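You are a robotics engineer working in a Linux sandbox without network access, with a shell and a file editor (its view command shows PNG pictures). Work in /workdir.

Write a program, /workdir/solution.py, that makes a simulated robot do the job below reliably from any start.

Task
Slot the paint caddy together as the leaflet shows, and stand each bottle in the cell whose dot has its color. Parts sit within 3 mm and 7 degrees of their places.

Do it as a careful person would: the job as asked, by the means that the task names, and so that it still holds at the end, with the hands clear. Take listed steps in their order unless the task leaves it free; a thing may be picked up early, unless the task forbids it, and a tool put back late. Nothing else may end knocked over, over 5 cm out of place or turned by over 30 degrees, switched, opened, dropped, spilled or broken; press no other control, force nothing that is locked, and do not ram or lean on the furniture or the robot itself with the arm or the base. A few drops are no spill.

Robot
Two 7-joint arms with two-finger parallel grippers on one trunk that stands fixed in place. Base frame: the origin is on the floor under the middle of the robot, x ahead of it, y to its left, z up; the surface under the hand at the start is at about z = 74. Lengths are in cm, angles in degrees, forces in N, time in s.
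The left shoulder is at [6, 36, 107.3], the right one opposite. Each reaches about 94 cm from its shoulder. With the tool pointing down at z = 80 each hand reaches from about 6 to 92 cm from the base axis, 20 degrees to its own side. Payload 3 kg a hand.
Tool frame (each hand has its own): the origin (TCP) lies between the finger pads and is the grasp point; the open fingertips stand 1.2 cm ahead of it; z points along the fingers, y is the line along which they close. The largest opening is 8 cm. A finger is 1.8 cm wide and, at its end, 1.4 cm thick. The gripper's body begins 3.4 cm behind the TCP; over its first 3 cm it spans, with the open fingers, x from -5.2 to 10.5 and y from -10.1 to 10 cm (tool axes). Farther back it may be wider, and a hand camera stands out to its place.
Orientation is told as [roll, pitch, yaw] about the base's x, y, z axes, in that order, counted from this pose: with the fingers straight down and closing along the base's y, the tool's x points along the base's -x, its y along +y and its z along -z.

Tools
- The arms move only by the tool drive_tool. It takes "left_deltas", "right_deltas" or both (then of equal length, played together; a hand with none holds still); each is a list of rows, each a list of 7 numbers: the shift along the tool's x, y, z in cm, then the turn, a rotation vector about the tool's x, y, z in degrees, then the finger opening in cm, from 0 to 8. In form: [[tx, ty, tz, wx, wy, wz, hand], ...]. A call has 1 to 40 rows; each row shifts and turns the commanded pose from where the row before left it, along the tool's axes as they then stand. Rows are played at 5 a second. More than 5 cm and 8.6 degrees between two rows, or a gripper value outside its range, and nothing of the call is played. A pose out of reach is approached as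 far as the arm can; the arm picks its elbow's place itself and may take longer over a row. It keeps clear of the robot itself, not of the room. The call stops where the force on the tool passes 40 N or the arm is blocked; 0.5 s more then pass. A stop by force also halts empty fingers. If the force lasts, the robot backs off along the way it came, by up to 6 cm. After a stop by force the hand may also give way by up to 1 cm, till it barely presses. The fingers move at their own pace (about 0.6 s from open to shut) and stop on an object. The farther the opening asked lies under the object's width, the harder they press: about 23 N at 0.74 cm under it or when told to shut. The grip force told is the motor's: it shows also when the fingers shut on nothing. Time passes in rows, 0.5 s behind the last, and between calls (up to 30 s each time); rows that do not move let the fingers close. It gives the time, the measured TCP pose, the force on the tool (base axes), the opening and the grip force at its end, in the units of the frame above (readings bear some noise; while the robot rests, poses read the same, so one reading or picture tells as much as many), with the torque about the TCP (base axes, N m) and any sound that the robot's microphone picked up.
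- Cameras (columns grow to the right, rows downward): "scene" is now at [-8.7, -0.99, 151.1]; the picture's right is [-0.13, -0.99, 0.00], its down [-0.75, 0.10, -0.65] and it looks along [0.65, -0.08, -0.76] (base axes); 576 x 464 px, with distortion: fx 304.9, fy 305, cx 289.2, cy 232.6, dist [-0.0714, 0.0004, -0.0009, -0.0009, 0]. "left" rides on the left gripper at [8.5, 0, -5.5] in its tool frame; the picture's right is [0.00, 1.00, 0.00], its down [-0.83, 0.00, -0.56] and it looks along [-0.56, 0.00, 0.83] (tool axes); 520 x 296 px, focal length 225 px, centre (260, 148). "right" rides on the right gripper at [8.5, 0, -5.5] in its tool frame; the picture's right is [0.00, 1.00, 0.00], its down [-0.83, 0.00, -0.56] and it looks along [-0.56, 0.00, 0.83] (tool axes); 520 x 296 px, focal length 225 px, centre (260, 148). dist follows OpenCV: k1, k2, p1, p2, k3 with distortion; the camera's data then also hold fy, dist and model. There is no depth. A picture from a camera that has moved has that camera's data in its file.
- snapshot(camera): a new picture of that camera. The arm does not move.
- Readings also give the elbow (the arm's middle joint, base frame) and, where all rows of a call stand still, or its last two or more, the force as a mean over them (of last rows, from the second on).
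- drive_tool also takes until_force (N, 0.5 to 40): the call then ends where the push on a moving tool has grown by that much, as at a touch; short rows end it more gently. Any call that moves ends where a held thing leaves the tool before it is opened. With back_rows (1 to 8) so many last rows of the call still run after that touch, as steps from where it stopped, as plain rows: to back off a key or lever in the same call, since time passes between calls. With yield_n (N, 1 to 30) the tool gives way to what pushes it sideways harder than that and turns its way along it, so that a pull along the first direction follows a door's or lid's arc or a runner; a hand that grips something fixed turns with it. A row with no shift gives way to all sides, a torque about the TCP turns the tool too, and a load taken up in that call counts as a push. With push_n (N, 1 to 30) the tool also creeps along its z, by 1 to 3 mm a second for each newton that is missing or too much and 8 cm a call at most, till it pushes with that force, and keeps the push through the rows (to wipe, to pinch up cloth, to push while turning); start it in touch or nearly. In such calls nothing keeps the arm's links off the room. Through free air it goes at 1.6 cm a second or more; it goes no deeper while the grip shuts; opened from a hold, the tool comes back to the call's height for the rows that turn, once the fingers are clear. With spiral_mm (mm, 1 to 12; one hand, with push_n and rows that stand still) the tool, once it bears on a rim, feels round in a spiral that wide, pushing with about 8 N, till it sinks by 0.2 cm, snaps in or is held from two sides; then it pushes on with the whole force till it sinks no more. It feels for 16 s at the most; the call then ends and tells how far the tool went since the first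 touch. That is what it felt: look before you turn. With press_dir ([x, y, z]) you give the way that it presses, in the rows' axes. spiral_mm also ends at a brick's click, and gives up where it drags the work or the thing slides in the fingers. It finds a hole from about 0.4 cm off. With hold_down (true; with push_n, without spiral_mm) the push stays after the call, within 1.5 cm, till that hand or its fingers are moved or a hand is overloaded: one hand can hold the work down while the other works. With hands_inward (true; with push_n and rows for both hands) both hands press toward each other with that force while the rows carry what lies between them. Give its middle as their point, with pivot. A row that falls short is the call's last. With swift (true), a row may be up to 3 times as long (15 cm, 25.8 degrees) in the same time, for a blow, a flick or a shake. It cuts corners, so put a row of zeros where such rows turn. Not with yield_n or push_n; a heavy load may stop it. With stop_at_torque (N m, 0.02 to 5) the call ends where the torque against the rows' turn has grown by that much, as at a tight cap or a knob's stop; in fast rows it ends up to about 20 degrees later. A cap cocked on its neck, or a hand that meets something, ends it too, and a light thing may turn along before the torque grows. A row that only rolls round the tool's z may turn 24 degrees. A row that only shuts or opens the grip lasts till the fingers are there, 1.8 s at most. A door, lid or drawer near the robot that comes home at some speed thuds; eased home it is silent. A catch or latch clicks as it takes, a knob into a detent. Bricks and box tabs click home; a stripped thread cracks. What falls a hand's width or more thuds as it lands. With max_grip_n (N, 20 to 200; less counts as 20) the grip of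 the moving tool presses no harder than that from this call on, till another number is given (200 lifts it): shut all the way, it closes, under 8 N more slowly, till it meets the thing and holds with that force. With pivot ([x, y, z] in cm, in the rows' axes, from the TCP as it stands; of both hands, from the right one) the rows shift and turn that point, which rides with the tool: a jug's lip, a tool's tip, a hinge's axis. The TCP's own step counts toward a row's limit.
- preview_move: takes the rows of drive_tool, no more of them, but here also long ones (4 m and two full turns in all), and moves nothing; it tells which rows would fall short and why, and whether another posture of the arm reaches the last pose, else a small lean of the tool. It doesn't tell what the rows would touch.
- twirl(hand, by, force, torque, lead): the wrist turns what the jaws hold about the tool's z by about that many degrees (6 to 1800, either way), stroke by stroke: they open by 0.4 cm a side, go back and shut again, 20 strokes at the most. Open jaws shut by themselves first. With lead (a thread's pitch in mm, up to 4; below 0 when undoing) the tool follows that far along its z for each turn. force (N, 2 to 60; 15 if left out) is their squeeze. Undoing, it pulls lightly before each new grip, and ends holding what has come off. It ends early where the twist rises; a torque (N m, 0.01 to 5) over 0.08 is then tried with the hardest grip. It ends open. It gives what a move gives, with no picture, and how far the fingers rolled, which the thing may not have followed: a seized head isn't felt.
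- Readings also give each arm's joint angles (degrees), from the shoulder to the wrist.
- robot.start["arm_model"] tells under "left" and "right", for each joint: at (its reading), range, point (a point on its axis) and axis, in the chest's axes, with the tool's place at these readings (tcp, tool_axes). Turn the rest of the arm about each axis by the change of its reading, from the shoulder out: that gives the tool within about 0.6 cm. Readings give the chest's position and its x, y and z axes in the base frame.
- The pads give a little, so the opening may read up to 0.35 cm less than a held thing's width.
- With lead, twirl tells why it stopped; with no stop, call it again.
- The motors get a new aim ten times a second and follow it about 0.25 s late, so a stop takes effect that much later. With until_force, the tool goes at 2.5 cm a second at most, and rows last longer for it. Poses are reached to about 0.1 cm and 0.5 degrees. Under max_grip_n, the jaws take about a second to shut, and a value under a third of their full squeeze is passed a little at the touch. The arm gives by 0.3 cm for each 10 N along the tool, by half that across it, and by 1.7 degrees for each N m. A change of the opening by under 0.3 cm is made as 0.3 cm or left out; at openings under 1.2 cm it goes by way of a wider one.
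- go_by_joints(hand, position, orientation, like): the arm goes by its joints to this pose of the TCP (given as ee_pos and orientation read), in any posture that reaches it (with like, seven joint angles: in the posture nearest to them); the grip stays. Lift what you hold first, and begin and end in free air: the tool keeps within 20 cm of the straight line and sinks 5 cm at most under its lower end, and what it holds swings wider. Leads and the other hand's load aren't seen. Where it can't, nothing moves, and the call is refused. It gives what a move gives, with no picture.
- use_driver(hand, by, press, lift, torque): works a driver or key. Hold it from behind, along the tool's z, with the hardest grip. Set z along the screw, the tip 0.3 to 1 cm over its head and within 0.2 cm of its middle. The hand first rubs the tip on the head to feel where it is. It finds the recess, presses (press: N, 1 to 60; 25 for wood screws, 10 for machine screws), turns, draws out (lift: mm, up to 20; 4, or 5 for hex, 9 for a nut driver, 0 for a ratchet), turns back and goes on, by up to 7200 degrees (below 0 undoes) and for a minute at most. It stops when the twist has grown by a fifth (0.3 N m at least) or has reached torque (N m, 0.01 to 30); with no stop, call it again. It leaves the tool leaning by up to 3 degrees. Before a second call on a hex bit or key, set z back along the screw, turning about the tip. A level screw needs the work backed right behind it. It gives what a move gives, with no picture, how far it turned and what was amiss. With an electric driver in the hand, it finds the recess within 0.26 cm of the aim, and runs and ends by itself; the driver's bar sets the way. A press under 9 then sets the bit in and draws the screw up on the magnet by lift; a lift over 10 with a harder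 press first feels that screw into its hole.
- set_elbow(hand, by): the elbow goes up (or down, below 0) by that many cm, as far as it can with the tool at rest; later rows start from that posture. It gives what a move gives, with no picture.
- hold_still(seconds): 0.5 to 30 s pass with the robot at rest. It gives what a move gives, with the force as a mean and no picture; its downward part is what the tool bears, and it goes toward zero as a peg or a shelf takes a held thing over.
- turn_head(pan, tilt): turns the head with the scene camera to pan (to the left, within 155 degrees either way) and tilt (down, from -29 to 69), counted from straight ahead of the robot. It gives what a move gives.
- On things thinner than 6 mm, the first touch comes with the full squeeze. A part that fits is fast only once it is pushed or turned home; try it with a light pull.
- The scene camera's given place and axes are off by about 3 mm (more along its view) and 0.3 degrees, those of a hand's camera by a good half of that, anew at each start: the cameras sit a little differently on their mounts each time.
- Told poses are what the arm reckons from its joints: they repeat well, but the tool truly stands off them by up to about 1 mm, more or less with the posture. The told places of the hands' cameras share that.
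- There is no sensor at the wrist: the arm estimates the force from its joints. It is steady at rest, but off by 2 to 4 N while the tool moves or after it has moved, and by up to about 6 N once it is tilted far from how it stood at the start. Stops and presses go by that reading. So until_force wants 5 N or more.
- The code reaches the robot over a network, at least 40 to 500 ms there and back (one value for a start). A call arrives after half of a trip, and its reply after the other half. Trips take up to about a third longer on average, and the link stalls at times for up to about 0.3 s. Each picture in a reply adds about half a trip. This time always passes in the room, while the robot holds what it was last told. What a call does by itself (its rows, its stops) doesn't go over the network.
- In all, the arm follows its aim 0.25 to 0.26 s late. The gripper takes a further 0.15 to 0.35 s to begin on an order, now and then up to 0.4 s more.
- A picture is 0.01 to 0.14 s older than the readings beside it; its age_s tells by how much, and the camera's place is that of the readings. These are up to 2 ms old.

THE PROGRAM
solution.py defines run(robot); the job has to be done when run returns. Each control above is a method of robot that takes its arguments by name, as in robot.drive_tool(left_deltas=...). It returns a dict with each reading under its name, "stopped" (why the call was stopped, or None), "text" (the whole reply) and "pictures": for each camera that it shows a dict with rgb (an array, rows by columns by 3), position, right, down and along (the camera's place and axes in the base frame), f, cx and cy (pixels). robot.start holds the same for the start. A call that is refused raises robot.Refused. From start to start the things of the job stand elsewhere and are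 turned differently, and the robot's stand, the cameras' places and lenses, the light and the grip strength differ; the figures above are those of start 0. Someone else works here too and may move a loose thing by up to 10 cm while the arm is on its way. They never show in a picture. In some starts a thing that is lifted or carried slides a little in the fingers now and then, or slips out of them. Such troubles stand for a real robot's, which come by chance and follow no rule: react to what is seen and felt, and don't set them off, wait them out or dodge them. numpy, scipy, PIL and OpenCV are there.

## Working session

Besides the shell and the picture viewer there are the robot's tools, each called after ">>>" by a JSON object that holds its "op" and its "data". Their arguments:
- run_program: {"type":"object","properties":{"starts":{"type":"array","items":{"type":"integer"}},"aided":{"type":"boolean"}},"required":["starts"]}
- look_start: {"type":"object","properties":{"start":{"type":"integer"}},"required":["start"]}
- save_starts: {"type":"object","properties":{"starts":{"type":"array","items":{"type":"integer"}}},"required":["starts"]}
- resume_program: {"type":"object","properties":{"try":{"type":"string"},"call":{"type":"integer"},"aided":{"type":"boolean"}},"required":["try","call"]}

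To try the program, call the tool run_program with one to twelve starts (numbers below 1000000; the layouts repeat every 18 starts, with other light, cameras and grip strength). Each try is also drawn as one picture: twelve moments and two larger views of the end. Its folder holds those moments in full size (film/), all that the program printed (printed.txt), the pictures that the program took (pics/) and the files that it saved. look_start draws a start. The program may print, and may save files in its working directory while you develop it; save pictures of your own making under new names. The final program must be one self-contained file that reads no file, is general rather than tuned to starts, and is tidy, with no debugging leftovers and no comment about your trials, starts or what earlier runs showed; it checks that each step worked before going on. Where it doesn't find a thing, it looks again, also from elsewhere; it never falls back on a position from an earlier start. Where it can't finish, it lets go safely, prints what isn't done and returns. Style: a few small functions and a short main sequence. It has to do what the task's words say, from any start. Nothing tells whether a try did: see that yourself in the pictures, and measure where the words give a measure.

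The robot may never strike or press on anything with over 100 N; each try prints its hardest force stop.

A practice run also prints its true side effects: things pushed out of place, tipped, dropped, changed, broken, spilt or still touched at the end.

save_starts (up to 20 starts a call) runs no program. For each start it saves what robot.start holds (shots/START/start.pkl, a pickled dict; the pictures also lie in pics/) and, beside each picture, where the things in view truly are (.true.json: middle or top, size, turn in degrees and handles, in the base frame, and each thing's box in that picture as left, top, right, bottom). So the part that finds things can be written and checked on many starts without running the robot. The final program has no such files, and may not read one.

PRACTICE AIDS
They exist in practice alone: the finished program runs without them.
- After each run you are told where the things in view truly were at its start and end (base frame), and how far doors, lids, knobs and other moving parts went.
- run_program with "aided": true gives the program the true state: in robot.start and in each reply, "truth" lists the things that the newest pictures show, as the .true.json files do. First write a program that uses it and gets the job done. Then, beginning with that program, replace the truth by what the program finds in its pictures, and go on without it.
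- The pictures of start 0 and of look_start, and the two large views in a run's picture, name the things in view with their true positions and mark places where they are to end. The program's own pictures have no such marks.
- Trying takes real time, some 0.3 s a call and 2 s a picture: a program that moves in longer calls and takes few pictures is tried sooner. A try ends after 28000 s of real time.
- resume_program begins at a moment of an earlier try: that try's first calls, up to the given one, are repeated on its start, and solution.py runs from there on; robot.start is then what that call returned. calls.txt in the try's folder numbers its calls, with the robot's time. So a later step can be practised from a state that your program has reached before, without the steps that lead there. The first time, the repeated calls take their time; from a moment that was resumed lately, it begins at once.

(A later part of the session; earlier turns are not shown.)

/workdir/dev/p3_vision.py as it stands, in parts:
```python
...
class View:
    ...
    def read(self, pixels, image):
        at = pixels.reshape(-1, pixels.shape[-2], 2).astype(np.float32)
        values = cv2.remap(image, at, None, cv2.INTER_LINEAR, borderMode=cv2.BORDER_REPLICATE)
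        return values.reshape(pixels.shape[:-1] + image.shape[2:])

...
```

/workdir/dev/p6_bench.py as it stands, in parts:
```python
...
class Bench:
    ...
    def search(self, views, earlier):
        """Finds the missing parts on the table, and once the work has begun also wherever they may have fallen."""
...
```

```bash
cd /workdir && echo == 110; awk -F'[][ ]' '$2>=490' runs/023_start110/notes.txt | grep -E "TAKE|TROUBLE|down|seats" | cut -c1-170 | awk 'NR<14 || NR>75'; echo == 111; sed -n '/^46[2-7] /p' runs/023_start111/moves.txt | cut -c1-330;  awk -F'[][ ]' '$2>=461 && $2<470' runs/023_start111/notes.txt | cut -c1-200
```

```text
== 110
[490 977] seats 0.58 0.52 0.57 0.56 0.57 0.54 0.64 0.67 0.66
[490 977] TAKE bottle FALLEN [-13.32  -2.05   0.19] left cost 16.1 grip [ -0.   0.   7.   0. -50.   0.] 3.4 pick [  23.  -35.    0. -147.] put [ 25. -43.   0.  30.] 74.9
[514 1052]   down 0 True left -0.14
[547 1111] seats 0.57 0.52 0.57 0.56 0.56 0.53 0.63 0.63 0.64
[547 1111] TAKE bottle  [-15.83  -9.85   3.45] right cost 3.7 grip [ 0.  0.  9.  0. 12.  0.] 2.5 pick [-12.  -0.   0.  90.] put [-6. 10.  0. 30.] 77.1
[564 1148] TAKE bottle  [ -6.24 -18.87   3.6 ] right cost 3.2 grip [ 0.  0.  9.  0. 12.  0.] 2.5 pick [-10.   6.   0.  60.] put [  0. -12.   0. 180.] 76.3
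[581 1182] TAKE bottle  [  3.25 -24.8    3.6 ] right cost 3.3 grip [ 0.  0.  9.  0. 12.  0.] 2.5 pick [-6. 10.  0. 30.] put [-0. 12.  0. -0.] 76.3
[600 1217] TAKE bottle  [  9.84 -25.71   3.53] right cost 5.7 grip [ 0.  0.  9.  0. -0.  0.] 2.5 pick [ 0. -0.  0. 60.] put [  0.   0.  -0. 150.] 78.4
[617 1247] TAKE bottle  [-11.77 -26.16   3.43] right cost 7.1 grip [ 0.  0.  9.  0. -0.  0.] 2.5 pick [-0.  0.  0. 60.] put [ 0.  0. -0. -0.] 78.5
[634 1279] TAKE bottle  [ -2.91 -27.51   3.55] right cost 6.8 grip [ 0.  0.  9.  0. -0.  0.] 2.5 pick [ 0. -0.  0. 60.] put [-0.  0.  0. -0.] 78.4
[651 1309] TAKE bottle  [ -1.38 -47.27   2.56] right cost 6.1 grip [  0.   0.   9.   0. -12.   0.] 2.5 pick [10. -6.  0. 60.] put [ -0. -12.   0.  -0.] 78.5
[668 1342] TAKE bottle  [ 21.34 -28.36  -0.37] right cost 7.2 grip [ -0.   0.   4.  -0. -90.  -0.] 3.4 pick [-0. -0.  0. -0.] put [ 0. -0.  0.  0.] 76.6
[679 1363]   down 0 True left 0.23
[1084 1972] TAKE bottle  [  4.   -26.     0.25] right cost 6.3 grip [ -0.   0.   4.  -0. -90.  -0.] 3.4 pick [ 0. -0.  0.  0.] put [ 0. -0.  0.  0.] 76.6
[1095 1988]   down 0 True left 0.11
[1097 1991] TAKE bottle  [  4.   -26.     0.25] right cost 6.3 grip [ -0.   0.   4.  -0. -90.  -0.] 3.4 pick [ 0. -0.  0.  0.] put [ 0. -0.  0.  0.] 76.6
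[1108 2008]   down 0 True left 0.18
[1110 2010] TAKE bottle  [  4.   -26.     0.25] right cost 6.3 grip [ -0.   0.   4.  -0. -90.  -0.] 3.4 pick [ 0. -0.  0.  0.] put [ 0. -0.  0.  0.] 76.6
[1121 2027]   down 0 True left 0.32
[1123 2030] TAKE bottle  [  4.   -26.     0.25] right cost 6.3 grip [ -0.   0.   4.  -0. -90.  -0.] 3.4 pick [ 0. -0.  0.  0.] put [ 0. -0.  0.  0.] 76.6
[1134 2047]   down 0 True left 0.17
[1136 2050] TAKE bottle  [  4.   -26.     0.25] right cost 6.3 grip [ -0.   0.   4.  -0. -90.  -0.] 3.4 pick [ 0. -0.  0.  0.] put [ 0. -0.  0.  0.] 76.6
[1143 2061] TROUBLE the bottle slipped out of the fingers
== 111
462 995.7 drive r [70.22, -30.76, 92.95] [-3.3, -3.0, 48.2] F [-1.4, -0.9, 0.1] w 2.44 0.0 E [ 26 -35 133] q 2 24 2 109 -2 43 -42  
463 998.5 drive r [79.6, -12.06, 83.19] [-17.0, -0.1, 90.2] F [-0.5, 0.1, 0.0] w 2.44 0.1 E [ 35 -28 121] q 14 51 6 82 -18 32 -59  
465 1001.5 drive r [94.27, -12.36, 87.39] [-62.8, -11.4, 94.2] F [-3.1, -1.9, 0.1] w 2.44 0.1 E [ 37 -28 103] q 19 83 -17 40 -18 -6 -42  right hand out of reach, approached as far as the arm can: row 11 (row 11: the arm is stretched; short by 0.6 cm and 6.0 degrees) the right forearm leant on something, up to 24 N stops so far: 
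466 1002.4 drive l [40.99, 34.76, 107.9] [0.0, 0.0, 0.1] F [1.2, -2.1, 0.4] w 8.0 0.0 E [ -6  33 137] q -8 -37 9 152 6 65 -3  stops so far: 1
467 1004.0 drive l [40.95, 34.78, 111.91] [0.0, 0.0, 0.1] F [1.8, -3.1, -1.4] w 8.0 0.1 E [ -7  33 137] q -8 -38 8 147 5 71 -3  stops so far: 1
[461 966] find_caddy [ 69.27 -10.09  76.34] 0.74
[461 966] loose b0.79 b0.80 b0.78 b0.78 b0.81 b0.80 b0.70 b0.78 b0.72 b0.53
[461 966] accept handle 0.12 0.10 0.09
[461 966]   found handle 0.74 [11.82 -0.05  1.05] [ 1.   -0.    0.08] [-0.08 -0.    1.  ] err [-0.06 -0.06  0.06] tilt 85
[461 966] accept handle *0.74 0.74 0.73 0.73
[461 966] accept handle 0.74 0.74 0.73
[461 966] find_caddy [ 69.27 -10.09  76.34] 0.75
[461 966]   caddy [ 0.   -0.01  0.04 -0.12  0.01 -0.02] 0.75 n 12222
[461 966] seats 0.63 0.63 0.66 0.60 0.62 0.62 0.66 0.71
[461 966] paints [(1, 4, -30), (8, -1, -44), (0, 12, -21), (9, 11, -29), (6, -11, -12), (4, -4, -25), (2, -10, -31), (5, -13, -19), (7, 12, -35), (3, -4, -18)] [0.05 0.11 0.03 0.11 0.06 0.15 0.11 0.06
[461 966] TAKE handle FALLEN [11.96 -0.06  0.92] right cost 11.6 grip [  -2.    1.   14. -102.    0.    0.] 1.6 pick [  0. -17.   0.  90.] put [ 51.  13.  -0. 147.] 92.2
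[465 1002] TROUBLE the right hand was stopped on its way
```

```bash
cd /workdir && echo == 112; awk -F'[][ ]' '$2>=440 && $2<505' runs/023_start112/notes.txt | cut -c1-170; grep find_caddy runs/023_start112/notes.txt | cut -c1-80 | awk 'NR%2==0'; sed -n '/^1[78][0-9] /p' runs/023_start112/moves.txt | cut -c1-250 | sed -n 1,8p
```

```text
== 112
[443 1096]   caddy [ 0.   -0.01  0.05  0.02 -0.03  0.02] 0.81 n 944
[443 1096]   track [-0.08  0.  ] [ 0.01 -0.01  0.02  0.02 -0.21  0.01] 0.59 0.77 err [-0.08 -0.1   0.16] tilt 0
[445 1098]   caddy [-0.02  0.05  0.04  0.02  0.03  0.  ] 0.77 n 926
[445 1098]   track [0.08 0.  ] [ 0.01 -0.01 -0.07  0.09 -0.07  0.02] 0.58 0.77 err [-0.11 -0.01  0.03] tilt 1
[447 1106]   push [0. 0. 0.] True left 0.00 [-1.3, -1.0, 2.2]
[451 1111]   caddy [ 0.02  0.02  0.06  0.06 -0.01  0.13] 0.81 n 1012
[451 1111]   confirm [-0.   -0.    0.1  -0.    0.46 -0.  ] 0.68
[451 1111] TAKE handle  [13.92  0.49  5.94] right cost 7.6 grip [ -4.   0.  14.   0. -24.   0.] 0.6 pick [24.  0. -0. 90.] put [ 24.   4.  -0. 100.] 76.4
[456 1126]   seen [-0.21  0.02  0.02 -0.    0.   -0.05] 0.55 err [-0.11 -0.19  0.12] tilt 0
[460 1134]   grip [ 0.05 -0.01  0.02 -0.02 -0.01  0.1 ] 0.58 err [ 0.01 -0.2   0.16] tilt 0
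[463 1142]   caddy [ 0.08  0.01  0.01  0.   -0.02 -0.1 ] 0.71 n 961
[463 1142]   track [0. 0.] [ 0.   -0.   -0.01 -0.06  0.08  0.05] 0.36 0.56 err [ 0.04 -0.2   0.11] tilt 0
[465 1145]   caddy [-0.    0.01 -0.01 -0.04 -0.03  0.09] 0.69 n 1055
[465 1145]   track [0.08 0.  ] [ 0.   -0.   -0.09 -0.01  0.01 -0.01] 0.21 0.36 err [ 0.02 -0.14  0.03] tilt 0
[467 1150]   push [0. 0. 0.] True left 2.54 [1.9, -2.2, 3.0]
[469 1153]   caddy [ 0.02  0.01  0.02 -0.16 -0.07  0.04] 0.71 n 1054
[469 1153]   track [-0.08  4.  ] [-0.97  0.   -0.22  0.02  4.09 -0.  ] 0.22 0.46 err [ 0.15 -0.62 -0.03] tilt 0
[471 1155]   caddy [-0.01 -0.01  0.   -0.06 -0.07 -0.02] 0.72 n 902
[471 1155]   track [-0.08  4.  ] [-0.96  0.   -0.22  0.03  4.08 -0.  ] 0.36 0.51 err [ 0.15 -0.56 -0.08] tilt 4
[473 1161]   push [0. 0. 0.] True left 3.09 [2.7, -0.4, 2.4]
[475 1163]   caddy [ 0.03 -0.01 -0.02  0.02 -0.08 -0.04] 0.68 n 896
[475 1163]   track [-0.08  3.  ] [-0.72 -0.   -0.14  0.02  3.24  0.  ] 0.33 0.49 err [ 0.11 -0.44  0.04] tilt 4
[477 1165]   caddy [ 0.01 -0.02 -0.02  0.06 -0.03  0.06] 0.72 n 912
[477 1165]   track [-0.08  3.  ] [-0.72 -0.   -0.15 -0.    3.16  0.02] 0.31 0.48 err [ 0.12 -0.4  -0.04] tilt 3
[479 1170]   push [0.  0.2 0. ] True left 2.93 [3.9, 0.5, -0.5]
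[481 1172]   caddy [-0.03  0.03 -0.01 -0.01 -0.02  0.02] 0.73 n 914
[481 1172]   track [-0.08  5.  ] [-1.21  0.   -0.31  0.01  4.98  0.01] 0.29 0.43 err [ 0.16 -0.65 -0.17] tilt 2
[483 1175]   caddy [ 0.03 -0.03  0.   -0.07 -0.03 -0.06] 0.70 n 885
[483 1175]   track [-0.08  5.  ] [-1.21  0.   -0.29  0.01  5.08  0.  ] 0.35 0.49 err [ 0.09 -0.62 -0.21] tilt 4
[485 1180]   push [-0.  -0.2  0. ] True left 3.12 [1.2, 0.1, 1.6]
[487 1182]   caddy [-0.1  -0.03  0.03 -0.1  -0.11  0.15] 0.74 n 893
[487 1182]   track [-0.08  4.  ] [-0.96  0.   -0.23  0.01  4.16  0.01] 0.37 0.51 err [ 0.04 -0.49 -0.01] tilt 4
[489 1184]   caddy [ 0.03  0.01  0.05  0.02 -0.12 -0.08] 0.70 n 895
[489 1184]   track [0.08 4.  ] [-0.97 -0.   -0.37 -0.02  4.13  0.04] 0.34 0.49 err [ 0.07 -0.5  -0.14] tilt 3
[491 1190]   push [-0.14 -0.    0.  ] True left 2.70 [1.6, 0.1, 1.3]
[493 1192]   caddy [ 0.    0.02  0.03 -0.03 -0.04  0.01] 0.72 n 902
[493 1192]   track [0.08 5.  ] [-1.22  0.   -0.45 -0.02  4.97  0.03] 0.34 0.47 err [ 0.1  -0.56 -0.21] tilt 3
[495 1194]   caddy [-0.   -0.02  0.02 -0.06 -0.1  -0.01] 0.73 n 883
[495 1194]   track [-0.08  5.  ] [-1.21  0.   -0.28  0.01  5.05 -0.01] 0.34 0.45 err [ 0.1  -0.56 -0.11] tilt 3
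[497 1200]   push [0.14 0.   0.  ] True left 2.96 [3.2, 0.9, 2.1]
[499 1202]   caddy [ 0.05 -0.01  0.   -0.09 -0.08 -0.07] 0.72 n 890
[499 1202]   track [-0.08  8.  ] [-1.95  0.   -0.47  0.02  8.02 -0.  ] 0.34 0.45 err [ 0.18 -0.86 -0.28] tilt 3
[499 1202] TROUBLE the handle does not go into its place
[504 1215]   track [0. 8.] [-1.96  0.   -0.53  0.01  8.14  0.02] 0.53 0.70 err [-0.02 -0.78 -0.45] tilt 6
[57 125] find_caddy [69.33 -0.04 76.38] 0.90
[176 404] find_caddy [69.34 -0.07 76.4 ] 0.76
[211 506] find_caddy [68.41 -3.5  76.38] 0.15 0.76 0.59 0.47 0.62 0.33 0.39 0.37
[280 712] find_caddy [68.41 -3.51 76.4 ] 0.75
[364 893] find_caddy [68.4  -3.48 76.39] 0.72
[408 1004] find_caddy [68.38 -3.5  76.42] 0.70
[540 1294] find_caddy [68.44 -3.53 76.39] 0.70
[574 1390] find_caddy [68.44 -3.51 76.38] 0.70
[608 1469] find_caddy [68.44 -3.52 76.37] 0.72
171 397.3 drive r [73.32, -24.21, 103.92] [0.0, 0.2, 0.0] F [3.2, -0.3, 0.3] w 8.0 0.2 E [ 27 -32 132] q 10 26 -1 88 0 67 10  
173 400.9 drive r [73.21, -42.17, 104.09] [0.1, 0.2, 0.0] F [2.8, 2.1, -0.4] w 8.0 0.0 E [ 26 -37 133] q -1 24 -5 90 2 66 -7  
175 404.3 drive r [59.3, -42.13, 103.95] [0.0, 9.8, -0.4] F [3.0, 0.5, 0.5] w 8.0 0.1 E [ 17 -37 138] q -1 5 -6 115 0 70 -6  
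177 428.9 drive r [40.96, -45.14, 107.97] [-0.1, 0.0, 0.2] F [2.3, 0.3, 1.7] w 8.0 0.0 E [ -5 -37 138] q -4 -34 -10 150 -6 64 -9  
178 432.7 drive l [53.66, 29.44, 93.11] [-0.1, 0.0, -32.4] F [-1.2, -1.0, 0.2] w 0.0 26.3 E [ 15  35 139] q 11 1 -3 140 0 38 -25  
179 435.5 drive l [64.45, 16.11, 80.33] [-0.2, 0.1, -60.4] F [0.0, -2.0, 1.2] w 0.0 26.0 E [ 30  29 128] q 15 35 4 111 -4 34 -39  
180 438.4 drive l [64.5, 16.16, 78.24] [-0.2, 0.1, -60.4] F [0.7, -2.4, 1.2] w 0.0 26.6 E [ 31  29 127] q 15 38 4 111 -4 32 -39 {'until_force': 5} stopped in row 10 (left hand): the force on the tool changed by as much as was asked; the commanded pos
181 444.2 drive l [55.12, 8.83, 76.75] [0.1, -0.1, -60.2] F [2.0, 2.6, 8.2] w 0.0 26.9 E [ 28  25 129] q 24 33 4 123 -6 24 -27 {'push_n': 8, 'press_dir': [-0.0017453283658981863, 0.0034906460986589448, 0.9999923845803576]} 
```

```bash
cd /workdir && python3 - <<'EOF'
import re,glob,numpy as np
np.set_printoptions(precision=2,suppress=True,linewidth=200)
vec=lambda s:np.array([float(x) for x in s.split()])
for f in sorted(glob.glob('runs/02[123]_*/notes.txt')+glob.glob('runs/018_*/notes.txt')):
    L=open(f).read().split('\n')
    for i,l in enumerate(L):
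        m=re.match(r'\[(\d+) \d+\] TAKE (handle)  \[.*?\] (\w+) cost \S+ grip \[(.*?)\]',l)
        if not m or i+8>=len(L): continue
        s=re.search(r'seen \[(.*?)\] (\S+) err \[(.*?)\]',L[i+1]); g=re.search(r'grip \[(.*?)\] (\S+) err \[(.*?)\]',L[i+2]); t=re.search(r'track .* (\S+) (\S+) err \[(.*?)\]',L[i+6]); p=re.search(r'push.*left (\S+)',L[i+7])
        if s and g and t: print(f[5:17],m[1],m[3][0],vec(m[4])[[0,4]],'seen dx %.2f dz %.2f'%tuple(vec(s[1])[[0,2]]),'err',vec(s[3])[1:],'grip dx %.2f'%vec(g[1])[0],'err',vec(g[3])[1:],'track',t[1],t[2],vec(t[3])[1:],p and p[1])
EOF
grep -h -B1 -A1 "40 N\|force on the tool pass" runs/023_start115/moves.txt | cut -c1-300 | head; grep -E "TROUBLE|DRAG|CLEAR|PASS|FORCED|FALLEN" runs/023_start115/notes.txt | cut -c1-190
```

```text
018_start70/ 616 r [ 0. -0.] seen dx -0.08 dz 0.06 err [0.01 0.1 ] grip dx -0.00 err [0.07 0.09] track 0.35 0.50 [ 0.02 -0.01] -0.30
018_start79/ 550 r [ -4. -24.] seen dx 0.32 dz 0.11 err [-0.47  0.08] grip dx 0.00 err [-0.41  0.18] track 0.30 0.49 [-0.33  0.27] 0.35
021_start100 530 l [  0. -12.] seen dx -0.02 dz -0.21 err [-0.21 -0.19] grip dx -0.00 err [-0.21 -0.19] track 0.50 0.67 [ 0.11 -0.08] -0.30
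021_start101 498 l [ -4. -24.] seen dx -0.15 dz 0.07 err [0.06 0.16] grip dx 0.00 err [0.05 0.18] track 0.62 0.76 [0.03 0.13] -0.30
021_start102 434 l [  0. -12.] seen dx -0.04 dz 0.06 err [0.07 0.08] grip dx 0.01 err [0.02 0.05] track 0.55 0.67 [ 0.03 -0.15] -0.30
021_start104 1100 l [ 0. -0.] seen dx -0.03 dz 0.08 err [0.05 0.14] grip dx 0.10 err [-0.03  0.2 ] track 0.56 0.73 [-0.05  0.01] -0.30
021_start105 522 r [ 0. -0.] seen dx 0.04 dz 0.07 err [-0.08  0.08] grip dx -0.09 err [-0.21  0.08] track 0.34 0.50 [-0.23  0.06] 0.01
021_start97/ 424 l [ -4. -12.] seen dx -0.07 dz 0.06 err [-0.02  0.21] grip dx 0.00 err [-0.02  0.29] track 0.62 0.77 [-0.03  0.12] 0.13
021_start99/ 476 r [  0. -12.] seen dx 0.21 dz 0.00 err [-0.18  0.08] grip dx 0.01 err [-0.19  0.07] track 0.45 0.63 [-0.21  0.02] -0.30
022_start103 394 l [ 0. -0.] seen dx -0.03 dz -0.01 err [0.03 0.07] grip dx 0.00 err [-0.07  0.14] track 0.60 0.58 [-0.07 -0.04] -0.30
022_start105 463 r [  0. -12.] seen dx 0.19 dz 0.12 err [-0.18  0.11] grip dx -0.00 err [-0.16  0.01] track 0.49 0.61 [-0.22 -0.17] -0.30
022_start107 454 l [ 0. -0.] seen dx 0.01 dz 0.01 err [-0.05  0.1 ] grip dx 0.19 err [-0.24  0.12] track 0.57 0.74 [-0.25  0.14] 0.13
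022_start108 601 l [ 0. 12.] seen dx -0.03 dz 0.08 err [-0.02  0.08] grip dx -0.10 err [-0.02  0.06] track 0.59 0.75 [-0.03 -0.19] -0.30
022_start109 387 r [ -4. -24.] seen dx 0.26 dz 0.13 err [-0.36  0.14] grip dx 0.10 err [-0.31  0.09] track 0.42 0.64 [-0.31  0.06] -0.30
022_start96/ 388 r [  0. -12.] seen dx -0.08 dz -0.08 err [-0.01  0.01] grip dx 0.01 err [-0.01  0.02] track 0.44 0.62 [ 0.07 -0.05] -0.09
022_start98/ 355 r [ 0. -0.] seen dx -0.09 dz -0.01 err [-0.01  0.02] grip dx -0.20 err [-0.16  0.01] track 0.38 0.48 [-0.15 -0.29] -0.30
023_start104 401 l [ 0. -0.] seen dx 0.01 dz 0.07 err [0.06 0.12] grip dx 0.01 err [0.02 0.11] track 0.55 0.74 [-0.01 -0.24] -0.30
023_start106 1048 l [ 0. -0.] seen dx -0.12 dz 0.07 err [0.13 0.12] grip dx 0.01 err [0.15 0.16] track 0.56 0.71 [ 0.09 -0.08] -0.30
023_start110 427 r [ 0. -0.] seen dx 0.05 dz 0.02 err [0.06 0.13] grip dx 0.04 err [0.01 0.14] track 0.39 0.53 [0.01 0.16] -0.30
023_start112 451 r [ -4. -24.] seen dx -0.21 dz 0.02 err [-0.19  0.12] grip dx 0.05 err [-0.2   0.16] track 0.21 0.36 [-0.14  0.03] 2.54
023_start113 528 r [  0. -12.] seen dx 0.08 dz 0.03 err [-0.19  0.15] grip dx 0.02 err [-0.14  0.09] track 0.49 0.61 [-0.05 -0.12] -0.17
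023_start114 414 r [  0. -12.] seen dx -0.09 dz 0.07 err [-0.03  0.08] grip dx 0.01 err [-0.01  0.08] track 0.44 0.60 [-0.01 -0.03] -0.05
023_start115 482 r [ -4. -24.] seen dx 0.31 dz 0.09 err [-0.43  0.11] grip dx 0.00 err [-0.32  0.18] track 0.38 0.72 [-0.25  0.05] 0.06
023_start116 361 r [ 0. -0.] seen dx 0.04 dz -0.02 err [-0.08  0.06] grip dx 0.05 err [0.05 0.1 ] track 0.38 0.53 [0.09 0.06] -0.30
023_start117 576 r [  0. -12.] seen dx 0.69 dz 0.18 err [-0.65  0.49] grip dx -0.08 err [-0.74  0.52] track 0.32 0.46 [-0.73  0.16] 2.61
405 870.9 drive l [70.24, 15.95, 77.53] [0.0, 0.2, -20.1] F [-0.1, 0.9, -2.4] w 5.7 0.5 E [ 34  30 123] q 9 46 9 96 -10 39 4 {'until_force': 6} stopped in row 18 (left hand): the force on the tool changed by as much as was asked; the commanded pose now lies on the row's line, as far along as the too
406 872.0 drive l [70.13, 16.0, 77.54] [-0.2, 0.1, -20.1] F [-0.5, 0.7, -1.6] w 5.0 3.6 E [ 34  30 123] q 9 46 9 96 -10 38 3  stops so far: 1, the hardest at 40 N stopped in row 1 (left hand): the force on the tool passed its limit at 40 N (the readings are from after the stop); the commanded pose i
408 874.3 drive l [70.19, 15.99, 79.54] [-0.1, 0.1, -20.1] F [0.8, 1.6, -1.3] w 4.68 45.2 E [ 33  30 124] q 9 44 10 97 -10 40 3  stops so far: 1, the hardest at 40 N
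409 878.4 drive l [65.58, 11.69, 86.38] [-23.7, 4.2, -7.8] F [-1.4, 1.2, -3.2] w 4.68 45.0 E [ 30  35 129] q -5 35 25 106 15 43 -2  stops so far: 1, the hardest at 40 N
410 882.2 drive l [61.0, 7.47, 91.59] [-45.4, 17.2, -0.8] F [0.1, 0.3, -2.0] w 4.68 44.8 E [ 29  38 131] q -16 32 37 112 40 50 -6  stops so far: 1, the hardest at 40 N
412 885.9 drive r [48.15, -41.17, 105.24] [10.0, -4.4, 39.4] F [2.3, -0.5, -1.2] w 2.64 0.1 E [  4 -37 140] q 0 -18 -10 140 8 63 -53  stops so far: 1, the hardest at 40 N
413 888.4 drive r [56.45, -30.51, 101.92] [8.9, -22.4, 84.6] F [0.0, -1.1, -1.4] w 2.64 0.2 E [ 15 -36 139] q 9 1 -10 126 26 64 -101  stops so far: 1, the hardest at 40 N
414 890.9 drive r [64.69, -19.83, 98.69] [-17.9, -32.6, 138.0] F [1.0, -2.7, 0.1] w 2.64 0.1 E [ 24 -34 134] q 8 20 -2 106 40 68 -147  stops so far: 1, the hardest at 40 N
415 893.4 drive r [71.76, -10.74, 95.91] [-44.9, -17.7, 180.0] F [0.9, -3.6, 0.3] w 2.64 0.1 E [ 32 -33 127] q 4 39 8 84 46 71 -183  stops so far: 1, the hardest at 40 N
416 895.9 drive r [70.5, 2.56, 91.84] [-44.9, -17.7, 180.0] F [0.4, -3.1, 0.3] w 2.64 0.1 E [ 33 -28 123] q 14 47 10 78 47 61 -177  stops so far: 1, the hardest at 40 N
[68 163] TROUBLE the bottle slipped out of the fingers
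[128 285] FORCED DROP 0.6561148841827744 [73.35, -10.55, 83.55]
[128 292] TROUBLE the divider slipped out of the fingers
[165 359] TAKE divider FALLEN [ 2.1  -1.02  2.82] left cost 6.0 grip [ -2.   0.   5.   0. -12.   0.] 0.6 pick [ -0. -12.   0.  -0.] put [ -0. -12.   0.  -0.] 74.9
[365 764] FORCED DROP 0.9274767131297583 [72.3, 11.93, 87.53]
[365 772] TROUBLE the side slipped out of the fingers
[398 831] TAKE side FALLEN [-0.07 19.58  0.36] left cost 5.8 grip [ -4.   1.   2. -90.  -0.   0.] 4.8 pick [  1.  -0.   0. -20.] put [-46.  14.   0.   8.] 88.0
[411 882]   PASS [   4.    0.    4.   -0.   -0. -180.] [65.  9. 88. 45. 17. -7.] [ 46.  14.  -0. 172.] seen [-0.   -0.18  0.01  0.04  0.04  0.16] 0.63 err [0.03 0.05 0.06] tilt 48
[526 1127] FORCED DROP 0.9319465199900256 [79.03, -10.41, 93.08]
[526 1132] TROUBLE the bottle slipped out of the fingers
[561 1200] TAKE bottle FALLEN [ 4.46 -5.56  9.69] right cost 9.3 grip [  0.   0.   9.   0. -12.   0.] 2.5 pick [ -3. -11.   0. -16.] put [12. -0.  0. 90.] 74.9
[672 1447] TROUBLE the bottle slipped out of the fingers
[816 1736] TROUBLE the bottle slipped out of the fingers
```

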